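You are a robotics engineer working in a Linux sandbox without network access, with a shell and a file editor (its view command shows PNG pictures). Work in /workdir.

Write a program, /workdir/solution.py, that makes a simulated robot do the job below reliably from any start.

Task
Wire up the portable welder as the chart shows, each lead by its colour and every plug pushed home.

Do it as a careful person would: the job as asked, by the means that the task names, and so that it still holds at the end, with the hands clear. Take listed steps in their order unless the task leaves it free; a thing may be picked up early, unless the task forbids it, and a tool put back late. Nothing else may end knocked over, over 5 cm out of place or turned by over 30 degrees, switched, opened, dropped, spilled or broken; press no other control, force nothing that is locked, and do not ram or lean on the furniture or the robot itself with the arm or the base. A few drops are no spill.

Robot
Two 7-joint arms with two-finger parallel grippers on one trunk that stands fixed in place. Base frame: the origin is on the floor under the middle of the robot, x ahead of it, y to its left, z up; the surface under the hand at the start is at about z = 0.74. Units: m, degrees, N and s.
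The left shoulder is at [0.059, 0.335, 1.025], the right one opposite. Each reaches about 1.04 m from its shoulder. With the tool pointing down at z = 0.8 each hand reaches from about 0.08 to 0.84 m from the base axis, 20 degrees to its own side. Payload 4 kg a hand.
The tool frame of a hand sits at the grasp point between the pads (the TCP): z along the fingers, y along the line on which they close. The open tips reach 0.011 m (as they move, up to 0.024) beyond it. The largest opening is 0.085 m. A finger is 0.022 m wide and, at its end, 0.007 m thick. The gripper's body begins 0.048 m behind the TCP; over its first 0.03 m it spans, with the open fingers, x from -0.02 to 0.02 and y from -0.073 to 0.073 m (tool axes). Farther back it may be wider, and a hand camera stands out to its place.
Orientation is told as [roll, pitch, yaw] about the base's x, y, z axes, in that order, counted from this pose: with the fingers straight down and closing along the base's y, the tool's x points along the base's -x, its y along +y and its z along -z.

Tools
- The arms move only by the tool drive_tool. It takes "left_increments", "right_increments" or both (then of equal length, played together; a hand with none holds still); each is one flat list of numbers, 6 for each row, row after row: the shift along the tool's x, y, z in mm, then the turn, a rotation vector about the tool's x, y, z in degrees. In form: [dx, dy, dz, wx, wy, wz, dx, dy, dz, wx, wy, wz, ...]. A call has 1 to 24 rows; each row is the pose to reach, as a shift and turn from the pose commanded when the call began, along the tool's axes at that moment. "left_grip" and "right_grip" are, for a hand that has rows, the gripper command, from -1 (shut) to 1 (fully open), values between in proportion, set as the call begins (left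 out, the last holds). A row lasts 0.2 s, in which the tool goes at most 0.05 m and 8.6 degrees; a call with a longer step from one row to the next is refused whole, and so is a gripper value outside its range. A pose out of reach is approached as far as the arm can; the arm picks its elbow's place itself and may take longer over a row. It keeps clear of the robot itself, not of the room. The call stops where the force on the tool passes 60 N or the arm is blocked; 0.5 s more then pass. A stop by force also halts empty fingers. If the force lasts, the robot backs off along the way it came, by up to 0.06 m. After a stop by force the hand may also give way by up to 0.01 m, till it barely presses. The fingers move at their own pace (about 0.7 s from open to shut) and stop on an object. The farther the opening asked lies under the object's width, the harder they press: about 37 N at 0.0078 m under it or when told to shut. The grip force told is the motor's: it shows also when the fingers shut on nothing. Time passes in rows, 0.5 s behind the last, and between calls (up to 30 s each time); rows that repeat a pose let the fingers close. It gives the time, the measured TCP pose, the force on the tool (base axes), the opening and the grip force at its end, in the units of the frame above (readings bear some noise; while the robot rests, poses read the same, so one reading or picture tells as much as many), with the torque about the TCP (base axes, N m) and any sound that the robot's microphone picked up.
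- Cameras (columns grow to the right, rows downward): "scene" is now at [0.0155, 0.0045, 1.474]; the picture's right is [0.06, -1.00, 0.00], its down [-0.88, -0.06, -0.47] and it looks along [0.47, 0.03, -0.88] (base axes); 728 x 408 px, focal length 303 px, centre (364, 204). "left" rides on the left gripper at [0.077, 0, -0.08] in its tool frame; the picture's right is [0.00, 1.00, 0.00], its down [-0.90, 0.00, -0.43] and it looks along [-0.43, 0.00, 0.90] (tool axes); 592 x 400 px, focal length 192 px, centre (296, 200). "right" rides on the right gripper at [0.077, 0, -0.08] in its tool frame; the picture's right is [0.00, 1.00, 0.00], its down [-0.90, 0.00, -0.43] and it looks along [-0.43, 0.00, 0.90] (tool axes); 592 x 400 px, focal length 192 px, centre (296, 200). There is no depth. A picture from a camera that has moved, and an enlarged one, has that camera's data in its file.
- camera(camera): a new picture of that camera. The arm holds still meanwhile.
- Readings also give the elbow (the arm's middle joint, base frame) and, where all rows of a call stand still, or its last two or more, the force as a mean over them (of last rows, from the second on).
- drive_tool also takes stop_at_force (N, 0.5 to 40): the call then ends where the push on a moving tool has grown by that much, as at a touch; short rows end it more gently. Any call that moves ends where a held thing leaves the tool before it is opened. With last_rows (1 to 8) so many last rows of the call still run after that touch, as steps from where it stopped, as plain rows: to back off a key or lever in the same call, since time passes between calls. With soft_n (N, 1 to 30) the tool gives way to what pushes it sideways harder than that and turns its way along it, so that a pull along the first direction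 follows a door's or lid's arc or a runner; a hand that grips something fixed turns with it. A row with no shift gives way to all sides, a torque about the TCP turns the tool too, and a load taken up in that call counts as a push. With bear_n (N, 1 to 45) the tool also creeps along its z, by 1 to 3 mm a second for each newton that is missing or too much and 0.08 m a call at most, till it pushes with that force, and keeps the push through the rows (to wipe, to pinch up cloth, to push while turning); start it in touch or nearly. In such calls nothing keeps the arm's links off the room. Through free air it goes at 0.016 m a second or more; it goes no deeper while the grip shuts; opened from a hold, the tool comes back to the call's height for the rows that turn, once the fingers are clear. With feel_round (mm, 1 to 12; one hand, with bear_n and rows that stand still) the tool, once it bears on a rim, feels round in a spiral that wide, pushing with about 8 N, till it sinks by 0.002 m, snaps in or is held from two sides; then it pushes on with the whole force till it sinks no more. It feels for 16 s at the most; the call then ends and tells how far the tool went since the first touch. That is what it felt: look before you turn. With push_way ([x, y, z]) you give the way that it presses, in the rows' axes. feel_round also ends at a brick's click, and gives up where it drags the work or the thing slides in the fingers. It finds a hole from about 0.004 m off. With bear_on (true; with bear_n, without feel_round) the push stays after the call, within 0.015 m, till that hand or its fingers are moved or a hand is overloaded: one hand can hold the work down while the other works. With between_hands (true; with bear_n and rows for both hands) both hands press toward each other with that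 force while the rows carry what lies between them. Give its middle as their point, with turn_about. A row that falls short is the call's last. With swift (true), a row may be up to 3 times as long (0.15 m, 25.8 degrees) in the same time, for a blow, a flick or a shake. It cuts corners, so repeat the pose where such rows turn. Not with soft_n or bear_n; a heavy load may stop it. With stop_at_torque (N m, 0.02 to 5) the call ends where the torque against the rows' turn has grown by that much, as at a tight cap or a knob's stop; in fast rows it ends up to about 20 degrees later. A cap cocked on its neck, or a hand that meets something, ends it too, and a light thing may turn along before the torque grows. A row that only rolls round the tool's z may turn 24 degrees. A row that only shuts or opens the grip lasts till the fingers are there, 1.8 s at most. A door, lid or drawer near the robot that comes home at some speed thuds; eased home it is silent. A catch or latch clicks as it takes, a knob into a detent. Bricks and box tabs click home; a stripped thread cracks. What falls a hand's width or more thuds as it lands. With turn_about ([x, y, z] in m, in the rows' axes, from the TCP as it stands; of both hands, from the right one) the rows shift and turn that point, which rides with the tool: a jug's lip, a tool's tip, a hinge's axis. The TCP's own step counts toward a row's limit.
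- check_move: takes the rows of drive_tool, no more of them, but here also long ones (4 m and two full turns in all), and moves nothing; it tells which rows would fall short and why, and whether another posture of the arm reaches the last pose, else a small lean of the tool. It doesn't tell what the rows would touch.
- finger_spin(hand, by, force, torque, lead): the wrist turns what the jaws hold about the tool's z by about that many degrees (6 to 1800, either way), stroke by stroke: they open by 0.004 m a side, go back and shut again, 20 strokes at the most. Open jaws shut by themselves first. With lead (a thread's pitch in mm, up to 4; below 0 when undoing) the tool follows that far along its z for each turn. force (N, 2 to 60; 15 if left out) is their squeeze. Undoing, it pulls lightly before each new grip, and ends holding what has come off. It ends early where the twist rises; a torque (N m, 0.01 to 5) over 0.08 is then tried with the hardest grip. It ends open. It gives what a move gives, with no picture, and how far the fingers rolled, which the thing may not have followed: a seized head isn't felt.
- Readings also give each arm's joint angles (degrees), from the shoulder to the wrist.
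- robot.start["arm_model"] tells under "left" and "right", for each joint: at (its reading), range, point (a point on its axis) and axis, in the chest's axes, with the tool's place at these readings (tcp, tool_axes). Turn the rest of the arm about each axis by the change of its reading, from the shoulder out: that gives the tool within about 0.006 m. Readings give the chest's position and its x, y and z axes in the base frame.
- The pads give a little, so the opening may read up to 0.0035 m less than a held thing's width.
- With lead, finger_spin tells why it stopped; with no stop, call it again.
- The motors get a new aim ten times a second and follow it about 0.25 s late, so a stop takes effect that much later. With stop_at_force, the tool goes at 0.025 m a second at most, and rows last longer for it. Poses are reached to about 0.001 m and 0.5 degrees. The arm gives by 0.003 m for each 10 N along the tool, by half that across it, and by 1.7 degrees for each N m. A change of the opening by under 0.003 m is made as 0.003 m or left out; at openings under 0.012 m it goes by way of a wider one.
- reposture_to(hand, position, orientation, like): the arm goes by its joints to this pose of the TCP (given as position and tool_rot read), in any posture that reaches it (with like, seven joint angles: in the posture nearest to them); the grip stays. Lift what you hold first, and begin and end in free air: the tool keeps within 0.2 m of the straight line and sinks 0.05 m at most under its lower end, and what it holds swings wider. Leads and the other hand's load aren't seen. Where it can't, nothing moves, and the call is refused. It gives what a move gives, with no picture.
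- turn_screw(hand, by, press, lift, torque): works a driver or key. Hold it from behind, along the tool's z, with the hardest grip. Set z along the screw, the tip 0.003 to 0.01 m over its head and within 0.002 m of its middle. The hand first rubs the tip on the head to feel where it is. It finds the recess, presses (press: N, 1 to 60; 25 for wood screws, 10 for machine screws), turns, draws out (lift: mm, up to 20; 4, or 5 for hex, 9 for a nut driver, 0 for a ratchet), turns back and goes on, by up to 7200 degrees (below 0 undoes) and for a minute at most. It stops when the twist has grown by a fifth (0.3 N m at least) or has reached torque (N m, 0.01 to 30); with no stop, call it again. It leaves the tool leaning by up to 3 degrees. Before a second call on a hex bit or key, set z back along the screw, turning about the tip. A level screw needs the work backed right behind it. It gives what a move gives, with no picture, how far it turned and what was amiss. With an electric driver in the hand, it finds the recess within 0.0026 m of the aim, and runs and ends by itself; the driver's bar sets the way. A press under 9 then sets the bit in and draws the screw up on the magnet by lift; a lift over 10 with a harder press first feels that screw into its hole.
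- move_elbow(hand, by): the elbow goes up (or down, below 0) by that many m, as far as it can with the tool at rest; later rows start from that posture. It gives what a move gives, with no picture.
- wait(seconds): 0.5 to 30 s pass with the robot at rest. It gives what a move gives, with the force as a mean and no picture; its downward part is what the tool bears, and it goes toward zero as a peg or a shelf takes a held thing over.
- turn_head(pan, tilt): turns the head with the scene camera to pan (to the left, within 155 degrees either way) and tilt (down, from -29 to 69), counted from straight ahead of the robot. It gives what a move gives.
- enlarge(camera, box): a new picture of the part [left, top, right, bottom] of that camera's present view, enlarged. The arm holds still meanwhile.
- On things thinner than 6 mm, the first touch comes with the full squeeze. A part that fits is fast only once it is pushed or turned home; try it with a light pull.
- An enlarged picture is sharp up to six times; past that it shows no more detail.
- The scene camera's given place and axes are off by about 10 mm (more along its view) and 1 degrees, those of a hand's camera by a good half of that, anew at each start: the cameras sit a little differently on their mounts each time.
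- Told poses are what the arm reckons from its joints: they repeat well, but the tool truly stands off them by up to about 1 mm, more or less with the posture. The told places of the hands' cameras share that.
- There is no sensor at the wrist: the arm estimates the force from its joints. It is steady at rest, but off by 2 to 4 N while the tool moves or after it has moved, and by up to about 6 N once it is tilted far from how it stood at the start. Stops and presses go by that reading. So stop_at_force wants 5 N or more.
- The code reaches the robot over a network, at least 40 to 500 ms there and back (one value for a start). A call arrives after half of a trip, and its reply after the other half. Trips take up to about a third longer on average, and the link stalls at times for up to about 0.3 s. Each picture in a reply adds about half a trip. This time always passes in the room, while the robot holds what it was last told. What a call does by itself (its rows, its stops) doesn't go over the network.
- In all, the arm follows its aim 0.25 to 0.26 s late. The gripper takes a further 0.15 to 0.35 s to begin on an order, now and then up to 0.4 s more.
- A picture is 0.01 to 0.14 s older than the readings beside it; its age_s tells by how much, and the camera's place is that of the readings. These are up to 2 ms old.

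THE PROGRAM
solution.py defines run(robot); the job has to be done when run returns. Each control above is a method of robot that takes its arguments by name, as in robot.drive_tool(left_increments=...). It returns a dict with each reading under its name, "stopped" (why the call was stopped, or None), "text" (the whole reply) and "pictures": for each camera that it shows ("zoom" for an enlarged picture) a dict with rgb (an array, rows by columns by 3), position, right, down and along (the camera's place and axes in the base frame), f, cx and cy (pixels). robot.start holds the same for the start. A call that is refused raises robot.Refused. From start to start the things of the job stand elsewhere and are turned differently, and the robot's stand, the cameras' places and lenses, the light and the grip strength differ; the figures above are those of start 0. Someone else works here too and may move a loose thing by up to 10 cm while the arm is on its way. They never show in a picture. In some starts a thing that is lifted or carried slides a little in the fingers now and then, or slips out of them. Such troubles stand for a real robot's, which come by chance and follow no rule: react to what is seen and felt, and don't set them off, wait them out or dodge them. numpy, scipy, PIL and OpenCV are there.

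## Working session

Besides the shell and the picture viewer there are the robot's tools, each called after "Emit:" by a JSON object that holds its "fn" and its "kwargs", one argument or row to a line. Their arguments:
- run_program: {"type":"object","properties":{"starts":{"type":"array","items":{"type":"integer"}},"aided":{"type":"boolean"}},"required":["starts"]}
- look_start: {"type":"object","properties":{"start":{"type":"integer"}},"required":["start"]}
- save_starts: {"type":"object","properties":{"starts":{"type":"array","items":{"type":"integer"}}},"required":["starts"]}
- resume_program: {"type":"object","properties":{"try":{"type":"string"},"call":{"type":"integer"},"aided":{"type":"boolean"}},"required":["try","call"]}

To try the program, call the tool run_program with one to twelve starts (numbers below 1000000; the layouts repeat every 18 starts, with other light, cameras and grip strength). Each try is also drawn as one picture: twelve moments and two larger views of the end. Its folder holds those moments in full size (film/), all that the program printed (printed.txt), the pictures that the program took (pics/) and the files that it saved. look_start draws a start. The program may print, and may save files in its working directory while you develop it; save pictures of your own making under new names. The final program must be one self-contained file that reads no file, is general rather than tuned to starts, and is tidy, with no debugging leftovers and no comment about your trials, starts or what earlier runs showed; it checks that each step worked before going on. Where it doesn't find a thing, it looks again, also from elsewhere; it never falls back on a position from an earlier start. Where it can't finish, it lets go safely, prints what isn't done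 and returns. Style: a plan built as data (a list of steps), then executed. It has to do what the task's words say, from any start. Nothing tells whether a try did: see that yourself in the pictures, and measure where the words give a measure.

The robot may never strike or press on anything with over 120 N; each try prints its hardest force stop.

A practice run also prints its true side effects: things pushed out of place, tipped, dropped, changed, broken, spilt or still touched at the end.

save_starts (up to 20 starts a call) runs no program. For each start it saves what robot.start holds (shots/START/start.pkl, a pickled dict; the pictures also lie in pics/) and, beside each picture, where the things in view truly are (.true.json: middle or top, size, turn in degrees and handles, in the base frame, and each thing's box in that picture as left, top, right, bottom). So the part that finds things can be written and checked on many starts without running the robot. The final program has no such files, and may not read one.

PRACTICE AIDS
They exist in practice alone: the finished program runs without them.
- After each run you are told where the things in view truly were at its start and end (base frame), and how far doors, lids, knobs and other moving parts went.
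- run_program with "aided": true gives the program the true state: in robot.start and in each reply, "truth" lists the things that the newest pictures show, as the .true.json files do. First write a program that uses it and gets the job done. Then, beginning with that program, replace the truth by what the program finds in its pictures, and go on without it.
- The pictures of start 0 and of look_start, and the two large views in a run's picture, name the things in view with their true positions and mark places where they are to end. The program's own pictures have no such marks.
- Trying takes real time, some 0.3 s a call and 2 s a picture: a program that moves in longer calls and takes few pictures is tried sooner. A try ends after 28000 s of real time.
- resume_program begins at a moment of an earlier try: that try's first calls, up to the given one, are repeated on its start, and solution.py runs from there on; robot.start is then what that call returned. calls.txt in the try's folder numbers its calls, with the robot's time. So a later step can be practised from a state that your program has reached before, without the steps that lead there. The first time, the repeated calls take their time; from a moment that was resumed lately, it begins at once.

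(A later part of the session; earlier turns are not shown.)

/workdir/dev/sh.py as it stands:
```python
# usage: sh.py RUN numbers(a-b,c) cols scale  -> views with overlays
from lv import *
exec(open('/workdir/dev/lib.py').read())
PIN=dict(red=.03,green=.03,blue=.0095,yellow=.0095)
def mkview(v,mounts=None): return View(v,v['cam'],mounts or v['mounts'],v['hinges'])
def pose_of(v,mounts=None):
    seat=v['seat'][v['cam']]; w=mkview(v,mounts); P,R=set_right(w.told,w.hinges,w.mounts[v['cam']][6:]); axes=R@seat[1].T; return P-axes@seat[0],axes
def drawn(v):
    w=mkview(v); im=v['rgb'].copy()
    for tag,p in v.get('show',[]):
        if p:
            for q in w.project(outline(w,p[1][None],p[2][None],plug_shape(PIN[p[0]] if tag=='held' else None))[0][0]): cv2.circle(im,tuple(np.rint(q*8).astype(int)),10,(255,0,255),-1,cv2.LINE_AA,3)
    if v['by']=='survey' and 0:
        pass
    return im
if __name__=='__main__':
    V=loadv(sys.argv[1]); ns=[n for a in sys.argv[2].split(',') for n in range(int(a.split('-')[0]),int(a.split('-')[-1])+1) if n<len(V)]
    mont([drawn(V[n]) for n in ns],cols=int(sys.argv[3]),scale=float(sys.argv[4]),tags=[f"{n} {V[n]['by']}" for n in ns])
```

Emit:
{"fn": "run_program", "kwargs": {
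  "starts": [26,31,32,36,37,38]
}}

```text
start 26: the program ran to its end; ended at 707 s after 314 calls; force stops 0; side effects: none; picture: runs/048_start26/film.png
truly, at the start (base frame, m): yellow lead middle [0.334, 0.228, 0.743]; yellow plug middle [0.363, 0.107, 0.747], turned 21.0 degrees; yellow plug middle [0.4, 0.123, 0.747], turned 20.0 degrees; blue lead middle [0.436, -0.24, 0.743]; blue plug middle [0.445, -0.116, 0.747], turned 173.0 degrees; blue plug middle [0.484, -0.125, 0.747], turned -150.0 degrees; red lead middle [0.477, 0.246, 0.743]; red plug middle [0.46, 0.113, 0.747], turned -169.0 degrees; red plug middle [0.5, 0.113, 0.747], turned -12.0 degrees; green lead middle [0.347, -0.18, 0.743]; green plug middle [0.359, -0.046, 0.747], turned -28.0 degrees; green plug middle [0.398, -0.056, 0.747], turned -23.0 degrees; stylus stand middle [0.58, -0.14, 0.797], turned -90.0 degrees; earth block middle [0.593, -0.253, 0.76], turned -95.0 degrees; battery pack middle [0.574, 0.271, 0.765], turned -86.0 degrees; lens stand middle [0.581, 0.18, 0.795], turned -90.0 degrees
truly, at the end (base frame, m): yellow lead middle [0.604, 0.154, 0.833]; yellow plug middle [0.544, 0.269, 0.804], turned -77.0 degrees; yellow plug middle [0.579, 0.034, 0.826], turned 15.0 degrees; blue lead middle [0.561, 0.062, 0.832]; blue plug middle [0.55, 0.179, 0.782], turned -157.0 degrees; blue plug middle [0.57, 0.075, 0.827], turned -155.0 degrees; red lead middle [0.559, -0.027, 0.833]; red plug middle [0.55, -0.14, 0.784], turned -24.0 degrees; red plug middle [0.597, -0.048, 0.816], turned 32.0 degrees; green lead middle [0.603, -0.146, 0.833]; green plug middle [0.563, -0.251, 0.784], turned -157.0 degrees; green plug middle [0.588, -0.007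, 0.816], turned -158.0 degrees; pink mailer left front ear middle [0.378, -0.571, 0.741], turned to -0.0 degrees (shut 90.0, open 0.0); pink mailer left inner wall middle [0.46, -0.498, 0.741], turned to 0.0 degrees (shut 90.0, open 0.0); pink mailer left wall top middle [0.46, -0.53, 0.741], turned to 0.0 degrees (shut 90.0, open 0.0); pink mailer left outer wall middle [0.46, -0.562, 0.741], turned to -0.0 degrees (shut 90.0, open 0.0)
truly, parts that move: pink mailer left inner wall turns from 90 (shut) to 0 (open) degrees: 0 at the start, 0 to 0 on the way, 0 at the end; pink mailer left front ear turns from 90 (shut) to 0 (open) degrees: -0 at the start, -0 to -0 on the way, -0 at the end; pink mailer left wall top turns from 90 (shut) to 0 (open) degrees: 0 at the start, 0 to 0 on the way, 0 at the end; pink mailer left outer wall turns from 90 (shut) to 0 (open) degrees: -0 at the start, -0 to -0 on the way, -0 at the end
Done: all plugs are home.

start 31: the program ran to its end; ended at 1192 s after 539 calls; force stops 1, the hardest at 60 N; side effects: none; picture: runs/048_start31/film.png
truly, at the start (base frame, m): yellow lead middle [0.271, 0.183, 0.742]; yellow plug middle [0.293, 0.061, 0.747], turned 19.0 degrees; yellow plug middle [0.331, 0.075, 0.747], turned 19.0 degrees; blue lead middle [0.396, -0.242, 0.743]; blue plug middle [0.414, -0.119, 0.747], turned 169.0 degrees; blue plug middle [0.452, -0.131, 0.747], turned -154.0 degrees; red lead middle [0.424, 0.194, 0.743]; red plug middle [0.386, 0.07, 0.747], turned 165.0 degrees; red plug middle [0.424, 0.057, 0.747], turned -23.0 degrees; green lead middle [0.279, -0.152, 0.742]; green plug middle [0.314, -0.022, 0.747], turned 157.0 degrees; green plug middle [0.351,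 -0.038, 0.747], turned 157.0 degrees; stylus stand middle [0.541, -0.141, 0.797], turned -96.0 degrees; portable welder middle [0.532, 0.019, 0.776], turned -96.0 degrees; earth block middle [0.516, -0.245, 0.76], turned -83.0 degrees; battery pack middle [0.507, 0.286, 0.765], turned -97.0 degrees
truly, at the end (base frame, m): yellow lead middle [0.533, 0.145, 0.826]; yellow plug middle [0.463, 0.273, 0.805], turned -71.0 degrees; yellow plug middle [0.513, 0.042, 0.826], turned -38.0 degrees; blue lead middle [0.508, 0.06, 0.852]; blue plug middle [0.522, 0.17, 0.782], turned -151.0 degrees; blue plug middle [0.517, 0.084, 0.826], turned 152.0 degrees; red lead middle [0.477, -0.036, 0.833]; red plug middle [0.511, -0.138, 0.784], turned -73.0 degrees; red plug middle [0.504, -0.041, 0.816], turned 23.0 degrees; green lead middle [0.557, -0.123, 0.841]; green plug middle [0.486, -0.248, 0.784], turned -175.0 degrees; green plug middle [0.508, 0.0, 0.816], turned -142.0 degrees; pink mailer left inner wall middle [0.41, -0.498, 0.741], turned to 0.0 degrees (shut 90.0, open 0.0); purple cloth middle [0.459, 0.519, 0.753], its own corners [[0.333, 0.609, 0.746], [0.332, 0.423, 0.748], [0.604, 0.449, 0.746], [0.597, 0.606, 0.746]], 64% lying open; pink mailer left wall top middle [0.41, -0.53, 0.741], turned to 0.0 degrees (shut 90.0, open 0.0); pink mailer left front ear middle [0.328, -0.571, 0.741], turned to -0.0 degrees (shut 90.0, open 0.0)
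truly, parts that move: pink mailer left inner wall turns from 90 (shut) to 0 (open) degrees: 0 at the start, 0 to 0 on the way, 0 at the end; pink mailer left wall top turns from 90 (shut) to 0 (open) degrees: 0 at the start, 0 to 0 on the way, 0 at the end; pink mailer left front ear turns from 90 (shut) to 0 (open) degrees: -0 at the start, -0 to -0 on the way, -0 at the end; pink mailer left outer wall turns from 90 (shut) to 0 (open) degrees: -0 at the start, -0 to -0 on the way, -0 at the end
yellow lead: the right hand did not get where it was sent: it fell short
yellow lead: the right hand did not get where it was sent: it fell short
yellow lead: the right hand did not get where it was sent: it fell short
yellow lead: the plug can't be made out in the fingers
yellow lead: the right hand did not get where it was sent: it fell short
yellow lead: the right hand did not get where it was sent: it fell short
connect: the yellow lead is not connected after 8 attempts
Done: all plugs are home.

start 32: the program ran to its end; ended at 708 s after 348 calls; force stops 0; side effects: none; picture: runs/048_start32/film.png
truly, at the start (base frame, m): yellow lead middle [0.273, 0.173, 0.742]; yellow plug middle [0.298, 0.051, 0.747], turned 21.0 degrees; yellow plug middle [0.335, 0.065, 0.747], turned 21.0 degrees; blue lead middle [0.424, -0.267, 0.743]; blue plug middle [0.405, -0.146, 0.747], turned -174.0 degrees; blue plug middle [0.445, -0.143, 0.747], turned -166.0 degrees; red lead middle [0.356, 0.091, 0.743]; red plug middle [0.352, -0.041, 0.747], turned -141.0 degrees; red plug middle [0.385, -0.019, 0.747], turned 28.0 degrees; green lead middle [0.341, -0.266, 0.743]; green plug middle [0.293, -0.14, 0.747], turned -4.0 degrees; green plug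 middle [0.332, -0.131, 0.747], turned 2.0 degrees; lens stand middle [0.535, 0.083, 0.795], turned -77.0 degrees; stylus stand middle [0.539, -0.239, 0.797], turned -87.0 degrees; portable welder middle [0.534, -0.075, 0.776], turned -89.0 degrees; earth block middle [0.511, -0.341, 0.76], turned -90.0 degrees
truly, at the end (base frame, m): yellow lead middle [0.497, 0.093, 0.815]; yellow plug middle [0.503, 0.192, 0.804], turned 2.0 degrees; yellow plug middle [0.512, -0.054, 0.826], turned 153.0 degrees; blue lead middle [0.583, 0.025, 0.849]; blue plug middle [0.512, -0.012, 0.826], turned -152.0 degrees; blue plug middle [0.505, 0.076, 0.782], turned -144.0 degrees; red lead middle [0.58, -0.185, 0.853]; red plug middle [0.509, -0.24, 0.784], turned -40.0 degrees; red plug middle [0.513, -0.138, 0.816], turned 13.0 degrees; green lead middle [0.556, -0.22, 0.845]; green plug middle [0.481, -0.34, 0.784], turned 164.0 degrees; green plug middle [0.513, -0.096, 0.816], turned -166.0 degrees; purple cloth middle [0.459, 0.419, 0.753], its own corners [[0.333, 0.509, 0.746], [0.332, 0.323, 0.748], [0.603, 0.35, 0.746], [0.596, 0.506, 0.746]], 64% lying open; pink mailer left inner wall middle [0.41, -0.598, 0.741], turned to 0.0 degrees (shut 90.0, open 0.0); wooden tray middle [0.46, 0.415, 0.749], turned -90.0 degrees; pink mailer left wall top middle [0.41, -0.63, 0.741], turned to 0.0 degrees (shut 90.0, open 0.0)
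truly, parts that move: pink mailer left inner wall turns from 90 (shut) to 0 (open) degrees: 0 at the start, 0 to 0 on the way, 0 at the end; pink mailer left wall top turns from 90 (shut) to 0 (open) degrees: 0 at the start, 0 to 0 on the way, 0 at the end; pink mailer left outer wall turns from 90 (shut) to 0 (open) degrees: -0 at the start, -0 to -0 on the way, -0 at the end; pink mailer left front ear turns from 90 (shut) to 0 (open) degrees: -0 at the start, -0 to -0 on the way, -0 at the end
Done: all plugs are home.

start 36: the program ran to its end; ended at 931 s after 384 calls; force stops 0; side effects: none; picture: runs/048_start36/film.png
truly, at the start (base frame, m): yellow lead middle [0.295, 0.31, 0.744]; yellow plug middle [0.285, 0.187, 0.747], turned 66.0 degrees; yellow plug middle [0.326, 0.19, 0.747], turned -172.0 degrees; blue lead middle [0.445, -0.263, 0.743]; blue plug middle [0.398, -0.156, 0.747], turned -146.0 degrees; blue plug middle [0.433, -0.137, 0.747], turned -142.0 degrees; red lead middle [0.293, 0.185, 0.743]; red plug middle [0.307, 0.05, 0.747], turned -77.0 degrees; red plug middle [0.346, 0.062, 0.747], turned -2.0 degrees; green lead middle [0.308, -0.245, 0.743]; green plug middle [0.278, -0.114, 0.747], turned -10.0 degrees; green plug middle [0.318, -0.11, 0.747], turned -5.0 degrees; stylus stand middle [0.527, -0.141, 0.797], turned -83.0 degrees; earth block middle [0.516, -0.248, 0.76], turned -86.0 degrees; lens stand middle [0.471, 0.169, 0.795], turned -83.0 degrees; battery pack middle [0.455, 0.277, 0.765], turned -84.0 degrees
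truly, at the end (base frame, m): yellow lead middle [0.452, 0.175, 0.822]; yellow plug middle [0.466, 0.037, 0.826], turned -112.0 degrees; yellow plug middle [0.425, 0.274, 0.804], turned 13.0 degrees; blue lead middle [0.428, 0.125, 0.805]; blue plug middle [0.44, 0.168, 0.783], turned -126.0 degrees; blue plug middle [0.468, 0.078, 0.826], turned 171.0 degrees; red lead middle [0.424, -0.136, 0.827]; red plug middle [0.497, -0.144, 0.784], turned -29.0 degrees; red plug middle [0.461, -0.048, 0.816], turned 19.0 degrees; green lead middle [0.468, -0.151, 0.815]; green plug middle [0.463, -0.006, 0.816], turned -161.0 degrees; green plug middle [0.486, -0.25, 0.784], turned 172.0 degrees; purple cloth middle [0.409, 0.519, 0.753], its own corners [[0.283, 0.609, 0.746], [0.282, 0.423, 0.748], [0.553, 0.45, 0.746], [0.546, 0.606, 0.746]], 64% lying open; pink mailer left inner wall middle [0.36, -0.498, 0.741], turned to 0.0 degrees (shut 90.0, open 0.0); pink mailer left wall top middle [0.36, -0.53, 0.741], turned to 0.0 degrees (shut 90.0, open 0.0); wooden tray middle [0.41, 0.515, 0.749], turned -90.0 degrees
truly, parts that move: pink mailer left inner wall turns from 90 (shut) to 0 (open) degrees: 0 at the start, 0 to 0 on the way, 0 at the end; pink mailer left wall top turns from 90 (shut) to 0 (open) degrees: 0 at the start, 0 to 0 on the way, 0 at the end; pink mailer left outer wall turns from 90 (shut) to 0 (open) degrees: -0 at the start, -0 to -0 on the way, -0 at the end; pink mailer left front ear turns from 90 (shut) to 0 (open) degrees: -0 at the start, -0 to -0 on the way, -0 at the end; pink mailer left back ear turns from 90 (shut) to 0 (open) degrees: 0 at the start, 0 to 0 on the way, 0 at the end
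blue lead: the arm can't bring the plug to its socket
Done: all plugs are home.

start 37: the program ran to its end; ended at 773 s after 386 calls; force stops 0; side effects: none; picture: runs/048_start37/film.png
truly, at the start (base frame, m): yellow lead middle [0.339, 0.277, 0.743]; yellow plug middle [0.344, 0.153, 0.747], turned -158.0 degrees; yellow plug middle [0.383, 0.161, 0.747], turned -156.0 degrees; blue lead middle [0.46, -0.207, 0.743]; blue plug middle [0.435, -0.085, 0.747], turned -65.0 degrees; blue plug middle [0.475, -0.084, 0.747], turned -139.0 degrees; red lead middle [0.442, 0.293, 0.743]; red plug middle [0.468, 0.161, 0.747], turned -150.0 degrees; red plug middle [0.506, 0.174, 0.747], turned 7.0 degrees; green lead middle [0.41, -0.106, 0.743]; green plug middle [0.428, 0.008, 0.747], turned 1.0 degrees; green plug middle [0.467, 0.013, 0.747], turned -7.0 degrees; stylus stand middle [0.597, -0.143, 0.797], turned -93.0 degrees; earth block middle [0.586, -0.249, 0.76], turned -81.0 degrees; portable welder middle [0.577, 0.019, 0.776], turned -85.0 degrees; round tin middle [0.605, -0.395, 0.748], turned -90.0 degrees
truly, at the end (base frame, m): yellow lead middle [0.624, 0.15, 0.863]; yellow plug middle [0.572, 0.28, 0.805], turned -50.0 degrees; yellow plug middle [0.553, 0.038, 0.826], turned -30.0 degrees; blue lead middle [0.578, 0.149, 0.909]; blue plug middle [0.549, 0.079, 0.826], turned -29.0 degrees; blue plug middle [0.571, 0.175, 0.782], turned 40.0 degrees; red lead middle [0.577, -0.112, 0.921]; red plug middle [0.567, -0.141, 0.784], turned -27.0 degrees; red plug middle [0.561, -0.046, 0.816], turned 16.0 degrees; green lead middle [0.599, -0.148, 0.829]; green plug middle [0.556, -0.254, 0.784], turned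 166.0 degrees; green plug middle [0.557, -0.004, 0.816], turned -150.0 degrees; pink mailer left front ear middle [0.379, -0.571, 0.741], turned to -0.0 degrees (shut 90.0, open 0.0); pink mailer left inner wall middle [0.46, -0.498, 0.741], turned to 0.0 degrees (shut 90.0, open 0.0); pink mailer left wall top middle [0.46, -0.53, 0.741], turned to 0.0 degrees (shut 90.0, open 0.0); pink mailer left outer wall middle [0.46, -0.562, 0.741], turned to -0.0 degrees (shut 90.0, open 0.0)
truly, parts that move: pink mailer left inner wall turns from 90 (shut) to 0 (open) degrees: 0 at the start, 0 to 0 on the way, 0 at the end; pink mailer left front ear turns from 90 (shut) to 0 (open) degrees: -0 at the start, -0 to -0 on the way, -0 at the end; pink mailer left wall top turns from 90 (shut) to 0 (open) degrees: 0 at the start, 0 to 0 on the way, 0 at the end; pink mailer left outer wall turns from 90 (shut) to 0 (open) degrees: -0 at the start, -0 to -0 on the way, -0 at the end
Done: all plugs are home.

start 38: the program ran to its end; ended at 86 s after 51 calls; force stops 0; side effects: none; picture: runs/048_start38/film.png
truly, at the start (base frame, m): yellow lead middle [0.251, 0.217, 0.743]; yellow plug middle [0.258, 0.093, 0.747], turned -157.0 degrees; yellow plug middle [0.297, 0.101, 0.747], turned -155.0 degrees; blue lead middle [0.37, -0.162, 0.743]; blue plug middle [0.348, -0.041, 0.747], turned -172.0 degrees; blue plug middle [0.388, -0.038, 0.747], turned -164.0 degrees; red lead middle [0.355, 0.211, 0.743]; red plug middle [0.335, 0.078, 0.747], turned -170.0 degrees; red plug middle [0.375, 0.078, 0.747], turned -13.0 degrees; green lead middle [0.277, -0.223, 0.743]; green plug middle [0.257, -0.09, 0.747], turned -14.0 degrees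; green plug middle [0.297, -0.09, 0.747], turned -9.0 degrees; stylus stand middle [0.457, -0.148, 0.797], turned -94.0 degrees; earth block middle [0.498, -0.242, 0.76], turned -88.0 degrees; battery pack middle [0.456, 0.289, 0.765], turned -85.0 degrees; lens stand middle [0.508, 0.186, 0.795], turned -87.0 degrees
truly, at the end (base frame, m): yellow lead middle [0.251, 0.217, 0.743]; yellow plug middle [0.258, 0.093, 0.747], turned -157.0 degrees; yellow plug middle [0.297, 0.101, 0.747], turned -155.0 degrees; blue lead middle [0.37, -0.162, 0.743]; blue plug middle [0.348, -0.041, 0.747], turned -172.0 degrees; blue plug middle [0.388, -0.038, 0.747], turned -164.0 degrees; red lead middle [0.355, 0.211, 0.743]; red plug middle [0.335, 0.078, 0.747], turned -170.0 degrees; red plug middle [0.375, 0.078, 0.747], turned -13.0 degrees; green lead middle [0.277, -0.223, 0.743]; green plug middle [0.257, -0.09, 0.747], turned -14.0 degrees; green plug middle [0.297, -0.09, 0.747], turned -9.0 degrees; purple cloth middle [0.409, 0.519, 0.753], its own corners [[0.283, 0.609, 0.746], [0.282, 0.423, 0.748], [0.553, 0.45, 0.746], [0.546, 0.606, 0.746]], 64% lying open; pink mailer left inner wall middle [0.36, -0.498, 0.741], turned to 0.0 degrees (shut 90.0, open 0.0); wooden tray middle [0.41, 0.515, 0.749], turned -90.0 degrees; pink mailer left wall top middle [0.36, -0.53, 0.741], turned to 0.0 degrees (shut 90.0, open 0.0)
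truly, parts that move: pink mailer left inner wall turns from 90 (shut) to 0 (open) degrees: 0 at the start, 0 to 0 on the way, 0 at the end; pink mailer left wall top turns from 90 (shut) to 0 (open) degrees: 0 at the start, 0 to 0 on the way, 0 at the end; pink mailer left outer wall turns from 90 (shut) to 0 (open) degrees: -0 at the start, -0 to -0 on the way, -0 at the end
read_chart: the chart can't be read
read_chart: the chart can't be read
read_chart: the chart can't be read
Not done: no lead is connected
```

```bash
cd /workdir/dev; ls ../runs/048_start38/pics | tail -15; grep -n "def read_chart" -B45 -A45 p2b.py
```

```text
053_zoom.png
054_zoom.json
054_zoom.png
055_zoom.json
055_zoom.png
056_zoom.json
056_zoom.png
057_zoom.json
057_zoom.png
058_zoom.json
058_zoom.png
059_zoom.json
059_zoom.png
060_zoom.json
060_zoom.png
27-        if all(np.linalg.norm(place - other) > 0.04 for other, _ in kept):
28-            kept.append((place, group))
29-    return kept
30-
31-
32-def name_devices(found, table):
33-    """Which socket is whose: told by its height, and the earth block from the stylus stand by its copper plate."""
34-    def copper(place, group):
35-        shares = []
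36-        for view, _ in group:
37-            plate = view.project(plane_grid(np.r_[place[:2], table + 0.012] + [0.02, 0, 0], 0.05, 0.035, 0.004))
38-            hue, saturation, _ = cv2.split(cv2.cvtColor(view.read(plate), cv2.COLOR_RGB2HSV))
39-            shares.append(np.mean((np.abs(hue - 20) < 14) & (saturation > 0.45)))
40-        return np.mean(shares)
41-
42-    names = list(PIN_L)
43-    cost = np.array([[abs(place[2] - table - SOCKET_HEIGHT[name]) / 0.006 + ((copper(place, group) > 0.2) != (name == "earth"))
44-                      for place, group in found] for name in names]).reshape(len(names), -1)
45-    return {names[i]: found[k] for i, k in zip(*linear_sum_assignment(np.minimum(cost, 1.0))) if cost[i, k] < 1}
46-
47-
48-def row_yaw(row):
49-    return np.arctan2(*(row[0] - row[-1])[1::-1]) - np.pi / 2
50-
51-
52-def device_yaw(views, device, socket, near):
53-    """The way, near the given one, in which the edges of the device's top run back from its front."""
54-    front, back, _, half, height = BLOCKS[device][0]
55-    yaws, scores = near + rad(np.arange(-45, 46, 2)), []
56-    for yaw in yaws:
57-        ahead, aside = level(yaw), level(yaw + np.pi / 2)
58-        top = socket + UP * (height - SOCKET_HEIGHT[device])
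59-        edges = [(top + s * half * aside + np.outer(np.linspace(front, back, 14), ahead), aside) for s in (-1, 1)]
60-        edges += [(top + x * ahead + np.outer(np.linspace(-half, half, 14), aside), ahead) for x in (front, back)]
61-        score = 0.0
62-        for view in views:
63-            for line, normal in edges:
64-                pixels = view.project(line + np.multiply.outer([-0.004, -0.002, 0, 0.002, 0.004], normal)[:, None])
65-                shade = np.log(view.read(pixels) + 25)
66-                steps = np.clip(shade[2:] - shade[:-2], -0.25, 0.25) * view.inside(pixels[2])[:, None]
67-                score += np.linalg.norm(steps.mean(1), axis=-1).max()
68-        scores.append(score)
69-    return yaws[np.argmax(scores)]
70-
71-
72:def read_chart(view):
73-    """The chart as {colour: (number of the welder's socket from the left, device)}, or None."""
74-    hue, saturation, value = cv2.split(cv2.cvtColor(cv2.blur(view.rgb, (3, 3)).astype(np.float32), cv2.COLOR_RGB2HSV))
75-    paper = cv2.blur(((saturation < 0.3) & (value > 0.62 * np.percentile(value, 95))).astype(np.float32), (41, 41))
76-    ends = {}
77-    for colour in HUE:
78-        mask = cv2.morphologyEx((view.likeness(colour) > 0.5).astype(np.uint8), cv2.MORPH_CLOSE, np.ones((3, 3)))
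79-        pixels, widths = view.blobs(colour)
80-        pixels = [p for p in pixels if paper[int(p[1]), int(p[0])] > 0.3][:6]
81-        ends[colour] = [(a, b) for a, b in permutations(pixels, 2) if b[1] - a[1] > 25]
82-    best = (0.08, None)
83-    for choice in product(*ends.values()):
84-        dots = np.array(choice)
85-        orders = np.argsort(dots[..., 0], axis=0)
86-        rows = [dots[orders[:, k], k] for k in (0, 1)]
87-        uneven = max(np.abs(r - np.linspace(r[0], r[3], 4)).max() / (np.linalg.norm(r[3] - r[0]) + 1e-6) for r in rows)
88-        if uneven < best[0]:
89-            ranks = np.argsort(orders, axis=0)
90-            best = (uneven, {colour: (int(top), CHART_DEVICES[bottom]) for colour, (top, bottom) in zip(ends, ranks)})
91-    return best[1]
92-
93-
94-class Bench:
95-    """What is known of the table and of the things on it. A socket is named (device, number from the left).
96-
97-    Of the filled sockets, the plugs in the doubtful ones may not be home, and those in the unheard ones have not snapped.
98-    """
99-
100-    def __init__(self, table, sockets, yaws):
101-        self.table, self.sockets, self.yaws = table, sockets, yaws
102-        self.filled, self.loose, self.cords, self.failures = {}, [], {}, []
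103-        self.doubtful, self.unheard = set(), set()
104-
105-    def middle(self, device):
106-        return np.mean([place for (name, _), place in self.sockets.items() if name == device], axis=0)
107-
108-    def row(self):
109-        """A point on the table in the middle of the devices' row, and the way that they face away from."""
110-        places = [self.middle(device) for device in BLOCKS]
111-        return np.r_[np.median(places, axis=0)[:2], self.table], np.median(list(self.yaws.values()))
112-
113-    def seated(self, socket, colour):
114-        return Plug(colour, self.sockets[socket] + UP * BODY_L / 2, -UP)
115-
116-    def other_cords(self, colour):
117-        return finely(cord for other, cords in self.cords.items() if other != colour for cord in cords)
```

```bash
cd /workdir/dev; cat lq.py; cat mv.py; python3 lq.py 048_start31 0 1300 'route|PRINT|lifted|carried|fetch|no snap|adopted|moved|out ' | cut -c1-220
```

```text
import sys,glob,re
# lq.py RUN t0 t1 [regex]
for d in sorted(glob.glob(f'/workdir/runs/{sys.argv[1]}')):
    for l in open(d+'/log.txt'):
        t=l.split()
        if t and t[0].isdigit() and float(sys.argv[2])<=float(t[0])<=float(sys.argv[3]) and (re.search(sys.argv[4],l) if len(sys.argv)>4 else t[1] not in('carried','socket','hole','boot','bench','chart')):
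            print(re.sub(r'(\.\d*?[1-9])0+\b|\.0+\b',lambda m:m[1] or '',l.rstrip())[:175])
# mv.py cols scale RUN:n,n RUN:n ...
from sh import *
ims=[];tags=[]
for a in sys.argv[3:]:
    name,sel=a.split(':'); V=loadv(name)
    for n in [n for a in sel.split(',') for n in range(int(a.split('-')[0]),int(a.split('-')[-1])+1) if n<len(V)]:
        ims.append(drawn(V[n])); tags.append(f"{name[4:]} {n} {V[n]['by']} {V[n]['t']:.0f}")
mont(ims,cols=int(sys.argv[1]),scale=float(sys.argv[2]),tags=tags)
104 route arm=left socket=('welder', 2) style=[78 0 0.03 0] s=0 at=[0.347 -0.047 0.747] gcost=0.472 cost=2.6 tried=1
106 close #17 moved=[0.063 -0.032 0.019] way=[0.406 0.914 -0] shares=[1 1 0.918 1] ahead=1 reverse=0.467
120 lifted z=0.857 F=[0.8 0 -1.9]
128 carried q=[65 51 -5.1 76 54 75 -126] F=[-1.3 -0.5 0]
173 route arm=left socket=('earth', 0) style=[70 0 0.03 0] s=0 at=[0.338 -0.03 0.748] gcost=0.32 cost=2.8 tried=1
176 close #26 moved=[0.06 -0.004 0.026] way=[-0.942 0.331 -0.051] shares=[1 0.939 0.959 0.939] ahead=0.995 reverse=0.463
189 lifted z=0.856 F=[-0.7 -0.3 -0.5]
198 carried q=[65 51 -18.2 91 84 61 -130] F=[-1.3 -1 1.7]
248 route arm=right socket=('welder', 1) style=[78 0 0.03 0] s=0 at=[0.331 0.074 0.747] gcost=0.472 cost=2.4 tried=1
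251 close #35 moved=[0.473 0.284 0.123] way=[0.34 -0.941 -0.011] shares=[1 1 0.98 0.857] ahead=1 reverse=0.467
264 lifted z=0.856 F=[0.6 1 -1.5]
274 carried q=[68 56 -3.1 69 54 75 -125] F=[0.1 -0.1 -3.6]
323 route arm=right socket=('battery', 0) style=[78 -16 0.022 0] s=0 at=[0.367 0.097 0.749] gcost=2.8 cost=5.3 tried=1
325 close #44 moved=[0.002 0.48 -0.202] way=[-0.968 -0.236 -0.086] shares=[1 0.959 0.857 0.796] ahead=1 reverse=0.467
338 lifted z=0.86 F=[-0.5 1.2 -1.3]
346 carried q=[64 49 -15.3 95 92 49 -129] F=[-0.1 1 -2.5]
358 no snap depth=5.1 lean=6.5
377 PRINT yellow lead: the right hand did not get where it was sent: it fell short
384 moved battery by=[-3.3 -2.4 0] yaw=1
393 route arm=right socket=('battery', 0) style=[70 -30 0.03 0] s=0 at=[0.374 0.096 0.752] gcost=1.8 cost=3.9 tried=1
396 close #54 moved=[0.112 0.304 -0.064] way=[-0.878 -0.257 -0.405] shares=[1 0.98 0.857 0.898] ahead=1 reverse=0.467
407 lifted z=0.863 F=[-0.6 0.6 -2]
415 carried q=[59 47 -19 91 78 45 -112] F=[0.2 -0.5 -2.6]
427 no snap depth=6 lean=15.5
445 PRINT yellow lead: the right hand did not get where it was sent: it fell short
452 moved battery by=[-4.3 -1.1 0] yaw=1
461 route arm=right socket=('battery', 0) style=[70 -30 0.03 0] s=0 at=[0.388 0.104 0.751] gcost=3.1 cost=5.1 tried=1
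464 close #64 moved=[0.27 0.638 0.093] way=[-0.765 -0.601 -0.23] shares=[1 0.939 0.939 0.714] ahead=1 reverse=0.467
477 lifted z=0.862 F=[0.3 0.6 -1.5]
484 carried q=[60 48 -21.4 97 94 50 -127] F=[-0.1 0.6 -3.7]
496 no snap depth=4.8 lean=9.5
514 PRINT yellow lead: the right hand did not get where it was sent: it fell short
521 moved battery by=[-3.7 -3.8 0] yaw=3
530 route arm=right socket=('battery', 0) style=[78 0 0.03 0] s=0 at=[0.396 0.113 0.75] gcost=3.2 cost=5.5 tried=1
533 close #74 moved=[0.345 0.298 0.068] way=[-0.394 -0.907 -0.148] shares=[1 1 0.939 0.735] ahead=1 reverse=0.467
548 lifted z=0.857 F=[0.8 0.8 -1]
562 PRINT yellow lead: the plug can't be made out in the fingers
582 route arm=right socket=None style=[70 0 0.03 0] s=0.054 at=[0.429 0.144 0.749] gcost=3.2 cost=3.9 tried=1
603 fetched width=2.8 F=[1.2 0.5 -1]
630 route arm=right socket=('battery', 0) style=[78 0 0.03 0] s=0 at=[0.346 0.072 0.748] gcost=0 cost=2.8 tried=1
632 close #83 moved=[0.154 0.184 -0.089] way=[-0.378 -0.925 -0.024] shares=[1 0.837 0.98 0.857] ahead=1 reverse=0.467
644 lifted z=0.855 F=[-0.5 0 -0.7]
653 carried q=[41 60 -54 101 112 73 -124] F=[0.8 -1.3 -2.3]
665 no snap depth=2.9 lean=18.9
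684 PRINT yellow lead: the right hand did not get where it was sent: it fell short
690 moved battery by=[-3.5 -0.496 0] yaw=1
701 route arm=right socket=('battery', 0) style=[78 0 0.03 0] s=0 at=[0.353 0.081 0.747] gcost=0 cost=2.7 tried=1
703 close #93 moved=[-0.098 0.442 0.016] way=[-0.197 -0.98 0.002] shares=[1 0.918 0.98 0.98] ahead=1 reverse=0.467
716 lifted z=0.855 F=[0.7 -0.3 -1.5]
724 carried q=[71 42 12 110 -41 -18.5 16.7] F=[1.1 -0.3 -2.4]
736 no snap depth=4.6 lean=8.2
755 PRINT yellow lead: the right hand did not get where it was sent: it fell short
763 moved battery by=[-3 -2.7 0] yaw=3
763 PRINT connect: the yellow lead is not connected after 8 attempts
774 route arm=left socket=None style=[70 8 0.03 0] s=0.03 at=[0.441 0.094 0.747] gcost=4.1 cost=5.4 tried=1
795 fetched width=6.4 F=[-0.3 0.1 2.9]
820 route arm=left socket=('welder', 3) style=[78 0 0.022 0] s=0 at=[0.364 -0.014 0.747] gcost=1.5 cost=4.6 tried=1
823 close #107 moved=[-0.155 -0.273 0.183] way=[-0.304 -0.953 0.004] shares=[1 0.959 0.98 0.98] ahead=1 reverse=0.467
836 lifted z=0.856 F=[1.2 0.2 0.8]
842 carried q=[70 38 -1.5 106 63 58 -135] F=[-0.7 -0.4 0.8]
888 route arm=left socket=('stylus', 0) style=[78 0 0.03 0] s=0 at=[0.384 -0.051 0.747] gcost=0.047 cost=2 tried=1
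890 close #116 moved=[-0.292 -0.213 0.2] way=[-0.65 -0.76 0.013] shares=[1 0.918 1 0.857] ahead=1 reverse=0.467
902 lifted z=0.856 F=[1.1 0.7 0.6]
908 carried q=[76 44 6 100 65 48 -130] F=[-1.7 0 1.2]
956 route arm=right socket=('welder', 0) style=[78 8 0.022 0] s=0 at=[0.453 -0.131 0.747] gcost=2 cost=5.1 tried=1
959 close #125 moved=[-0.122 -0.021 0.012] way=[0.31 0.951 -0.002] shares=[1 0.98 0.939 1] ahead=1 reverse=0.467
972 lifted z=0.858 F=[0.2 -1.5 -0.6]
982 carried q=[66 44 -9.2 98 66 64 -136] F=[1.7 0.3 -3.3]
1022 moved welder by=[-0.906 1.1 0] yaw=-1.1
1030 route arm=right socket=('lens', 0) style=[78 0 0.03 0] s=0 at=[0.337 0.027 0.748] gcost=0 cost=2.9 tried=1
1033 close #134 moved=[0.162 -0.016 -0.198] way=[-0.883 0.47 -0.006] shares=[1 0.918 0.857 1] ahead=1 reverse=0.467
1058 lifted z=1.2 F=[0.1 0.1 -1.2]
1073 carried q=[71 46 -1.1 100 79 49 -136] F=[1.5 1 -3.4]
1114 moved welder by=[-0.544 -0.431 0] yaw=2.5
1114 moved battery by=[-0.65 -1.9 0] yaw=1
1114 moved lens by=[8.9 -1.5 0] yaw=1
1124 route arm=right socket=('battery', 0) style=[78 0 0.03 0] s=0 at=[0.375 0.088 0.753] gcost=0 cost=2.3 tried=1
1127 close #143 moved=[0.313 0.102 -0.238] way=[0.108 -0.894 -0.435] shares=[1 1 0.837 0.878] ahead=1 reverse=0.467
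1139 lifted z=0.861 F=[0.4 -0.5 -1.2]
1146 carried q=[62 44 -10.5 106 -74 -36 45] F=[0.2 -0.3 -2.7]
1190 moved welder by=[1.3 -0.137 0] yaw=-1.5
1190 moved lens by=[-8.3 1.3 0] yaw=1
1190 PRINT Done: all plugs are home.
```

```bash
cd /workdir/dev; python3 lq.py 048_start31 320 460 . | cut -c1-220; python3 lq.py 048_start31 1124 1200 . | cut -c1-220; cat p3.py
```

```text
323 route arm=right socket=('battery', 0) style=[78 -16 0.022 0] s=0 at=[0.367 0.097 0.749] gcost=2.8 cost=5.3 tried=1
325 close #44 moved=[0.002 0.48 -0.202] way=[-0.968 -0.236 -0.086] shares=[1 0.959 0.857 0.796] ahead=1 reverse=0.467
330 touch short=[0.112 0.178 -1] F=[1.4 1.2 2.4] stopped=False
334 grip style=(78, -16, 0.022, 0) width=13.7 force=28.8
338 lifted z=0.86 F=[-0.5 1.2 -1.3]
338 held #45 at=[-4.7 -0.273 22] by=[-0.426 -0.273 -0.239] slant=79 wy=0.006 support=0.76
346 carried q=[64 49 -15.3 95 92 49 -129] F=[-0.1 1 -2.5]
346 held #46 at=[-4.5 -0.286 22] by=[0.135 -0.013 0.005] slant=82 wy=-0 support=0.643
346 socket #47 off=[0.771 0.531 0]
350 hole #48 off=[0.388 0.098 0.913] miss=0.078
350 held #49 at=[-3.7 -0.308 21] by=[0.825 -0.022 -0.943] slant=81 wy=-0.002 support=0.672
356 press n=26 heard=[] went=[3.9 1.2 -21.6] F=[-3.1 -4.1 21.7] st=
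358 press n=2 heard=[] went=[0.407 -0.001 0.501] F=[2.8 4 1.8] st=
358 held #50 at=[6.9 -0.563 16.3] by=[10.6 -0.254 -4.7] slant=89 wy=-0.007 support=0.67
358 no snap depth=5.1 lean=6.5
377 PRINT yellow lead: the right hand did not get where it was sent: it fell short
384 moved battery by=[-3.3 -2.4 0] yaw=1
384 plugs yellow p0=[0.374 0.096 0.752 -0.864 -0.263 -0.43 0.115]
393 route arm=right socket=('battery', 0) style=[70 -30 0.03 0] s=0 at=[0.374 0.096 0.752] gcost=1.8 cost=3.9 tried=1
396 close #54 moved=[0.112 0.304 -0.064] way=[-0.878 -0.257 -0.405] shares=[1 0.98 0.857 0.898] ahead=1 reverse=0.467
401 touch short=[0.327 0.537 -1.6] F=[-0.6 0.2 0.6] stopped=False
402 grip style=(70, -30, 0.03, 0) width=14 force=28.8
407 lifted z=0.863 F=[-0.6 0.6 -2]
407 held #55 at=[-5.4 -0.313 22.4] by=[-1.6 -0.313 0.127] slant=70 wy=0.011 support=0.639
415 carried q=[59 47 -19 91 78 45 -112] F=[0.2 -0.5 -2.6]
415 held #56 at=[-4.6 -0.333 21.5] by=[0.83 -0.02 -0.919] slant=70 wy=0.009 support=0.569
415 socket #57 off=[0.32 0.743 0]
418 hole #58 off=[-0.009 0.174 1.5] miss=0.018
418 held #59 at=[-3.5 -0.339 20.4] by=[1.1 -0.005 -1.2] slant=70 wy=0.011 support=0.64
425 press n=26 heard=[] went=[3.2 2 -21.2] F=[-4.4 -5.4 23.4] st=
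427 press n=2 heard=[] went=[0.708 -0.801 0.4] F=[1.6 1.9 2.6] st=
427 held #60 at=[6.1 -0.549 17.5] by=[9.6 -0.21 -2.8] slant=85 wy=-0.008 support=0.639
427 no snap depth=6 lean=15.5
445 PRINT yellow lead: the right hand did not get where it was sent: it fell short
452 moved battery by=[-4.3 -1.1 0] yaw=1
452 plugs yellow p0=[0.388 0.104 0.751 -0.745 -0.613 -0.265 0.102]
1124 route arm=right socket=('battery', 0) style=[78 0 0.03 0] s=0 at=[0.375 0.088 0.753] gcost=0 cost=2.3 tried=1
1127 close #143 moved=[0.313 0.102 -0.238] way=[0.108 -0.894 -0.435] shares=[1 1 0.837 0.878] ahead=1 reverse=0.467
1132 touch short=[0.333 0.132 -0.313] F=[-0.5 0.5 1.3] stopped=False
1134 grip style=(78, 0, 0.03, 0) width=13.7 force=28.8
1139 lifted z=0.861 F=[0.4 -0.5 -1.2]
1139 held #144 at=[-5.6 -0.296 17.4] by=[-0.257 -0.296 0.535] slant=77 wy=0.005 support=0.615
1146 carried q=[62 44 -10.5 106 -74 -36 45] F=[0.2 -0.3 -2.7]
1146 held #145 at=[-5.1 -0.319 17] by=[0.461 -0.023 -0.451] slant=77 wy=0.01 support=0.597
1146 socket #146 off=[1.2 0.575 0]
1150 hole #147 off=[1.1 0.451 0.217] miss=0.034
1150 held #148 at=[-4.5 -0.333 16.3] by=[0.661 -0.014 -0.656] slant=77 wy=0.01 support=0.647
1156 press n=26 heard=['snap'] went=[0.898 1.8 -18.6] F=[-6.7 -9.5 22.8] st=
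1158 press n=2 heard=['snap'] went=[0.403 0.099 0.4] F=[2 1.4 3.2] st=
1165 boot proud=5 width=6.7
1169 press n=34 heard=['snap'] went=[3.8 3.1 -7.4] F=[-2.1 -4.9 33] st=
1171 press n=2 heard=['snap'] went=[-1.3 -3 0.596] F=[2.2 2.5 2.5] st=
1171 seated top=-1.8 sprang=0.596 width=8.1
1190 moved welder by=[1.3 -0.137 0] yaw=-1.5
1190 moved lens by=[-8.3 1.3 0] yaw=1
1190 PRINT Done: all plugs are home.


# ---------------------------------------------------------------- the robot

class Arm:
    """One arm's readings and moves. A pose is a pair: the TCP's position and the tool's axes."""

    def __init__(self, rig, name):
        self.rig, self.name, self.side = rig, name, SIDE[name]
        start = rig.robot.start
        self.chain = Chain(start["arm_model"][name], np.array(start["chest position"]))
        self.shoulder = self.chain.points[1]
        (place, camera_axes), (position, axes) = View(start["pictures"][name], name, rig.mounts).told, self.pose
        self.seat = axes.T @ (place - position), axes.T @ camera_axes

    def reading(self, name):
        return np.array(self.rig.state[f"{self.name}_{name}"])

    @property
    def pose(self):
        axes = Rot.from_euler("xyz", self.reading("tool_rot"), degrees=True).as_matrix() @ TOOL_DOWN
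        return set_right((self.reading("position"), axes), self.hinges, self.rig.mounts[self.name][6:])

    @property
    def hinges(self):
        return np.array(self.chain.forward(self.joints[None])[2:])[:, 0]

    @property
    def joints(self):
        return rad(self.reading("joint angles"))

    @property
    def holds_plug(self):
        return 0.0105 < self.reading("gripper_width") < 0.016

    def pose_in(self, view):
        """The tool's pose at the moment of a picture of its own camera."""
        place, axes = set_right(view.told, view.hinges, self.rig.mounts[self.name][6:])
        return place - axes @ self.seat[1].T @ self.seat[0], axes @ self.seat[1].T

    def rows(self, base, poses):
        rows = [np.r_[1000 * base[1].T @ (p - base[0]), Rot.from_matrix(base[1].T @ axes).as_rotvec(degrees=True)]
                for p, axes in poses]
        return {f"{self.name}_increments": np.ravel(rows).tolist()}

    def move(self, *waypoints, opening=None, step=0.04, swing=8.0, rest=2, **options):
        """Go through the waypoints in straight lines. Gives why the robot stopped, or None."""
        poses = [self.pose]
        for waypoint in waypoints:
            poses += between(poses[-1], waypoint, step, swing)
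        poses += poses[-1:] * rest
        if opening is not None:
            options[f"{self.name}_grip"] = float(np.clip(2 * opening / 0.085 - 1, -1, 1))
        for first in range(1, len(poses), 24):
            stopped = self.rig.call("drive_tool", **self.rows(poses[first - 1], poses[first:first + 24]), **options)
            if stopped:
                return stopped
        return None

    def shift(self, by, **options):
        position, axes = self.pose
        return self.move((position + by, axes), **options)

    def go(self, *waypoints, **options):
        """A move through free air, which has to arrive."""
        stopped = self.move(*waypoints, **options)
        if stopped or not self.is_at(waypoints[-1]):
            raise Trouble(f"the {self.name} hand did not get where it was sent: {stopped or 'it fell short'}")

    def settle(self, pose, **options):
        """Move to the pose, and make up for it if the hand stops more than a millimetre or so off."""
        if not self.move(pose, **options) and not self.is_at(pose, 0.0015):
            self.move(pose, **options)

    def is_at(self, pose, within=0.006):
        position, axes = self.pose
        return np.linalg.norm(position - pose[0]) < within and Rot.from_matrix(axes.T @ pose[1]).magnitude() < rad(3)

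    def can_go(self, *waypoints):
        poses = [self.pose]
        for waypoint in waypoints:
            poses += between(poses[-1], waypoint, 1.0, 60.0)
        try:
            return "fall short" not in self.rig.robot.check_move(**self.rows(poses[0], poses[1:]))["text"]
        except self.rig.robot.Refused:
            return False

    def reposture(self, pose, like):
        """Go to the pose by the joints, in the posture nearest to like. Tells whether it got there."""
        orientation = Rot.from_matrix(pose[1] @ TOOL_DOWN).as_euler("xyz", degrees=True)
        try:
            self.rig.call("reposture_to", hand=self.name, position=pose[0].tolist(), orientation=orientation.tolist(),
                          like=np.degrees(like).tolist())
        except Trouble:
            return False
        return self.is_at(pose)


class Rig:
    """The robot as a whole: its newest readings, its arms and its cameras."""

    def __init__(self, robot):
        self.robot, self.state, self.heard = robot, robot.start, ""
        self.mounts = {camera: 0 * MOUNT_SPREAD for camera in ("scene",) + HANDS}
        self.scene = robot.start["pictures"]["scene"]
        self.arms = {name: Arm(self, name) for name in HANDS}

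    def call(self, tool, **arguments):
        try:
            self.state = getattr(self.robot, tool)(**arguments)
        except self.robot.Refused as refusal:
            raise Trouble(f"{tool} was refused: {refusal}") from refusal
        self.heard += " " + str(self.state.get("heard", ""))
        return self.state["stopped"]

    @property
    def snapped(self):
        return "snap" in self.heard

    def turn_head(self, pan, tilt):
        self.call("turn_head", pan=pan, tilt=tilt)
        self.scene = self.robot.camera(camera="scene")["pictures"]["scene"]

    def look(self, camera, point, focal):
        """A new picture round the point, enlarged to about that focal length in pixels."""
        whole = View(self.scene if camera == "scene" else self.robot.start["pictures"][camera], camera, self.mounts)
        hinges = whole.hinges
        if camera != "scene":
            arm = self.arms[camera]
            (position, axes), hinges = arm.pose, arm.hinges
            whole.told = position + axes @ arm.seat[0], axes @ arm.seat[1]
        size = np.array(whole.rgb.shape[1::-1], float)
        half = size / 2 / np.clip(focal / whole.f, 1.05, 6.0)
        middle = np.clip(whole.project(np.asarray(point)), half, size - half)
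        box = np.round(np.r_[middle - half, middle + half]).astype(int).tolist()
        return View(self.robot.enlarge(camera=camera, box=box)["pictures"]["zoom"], camera, self.mounts, hinges)
```

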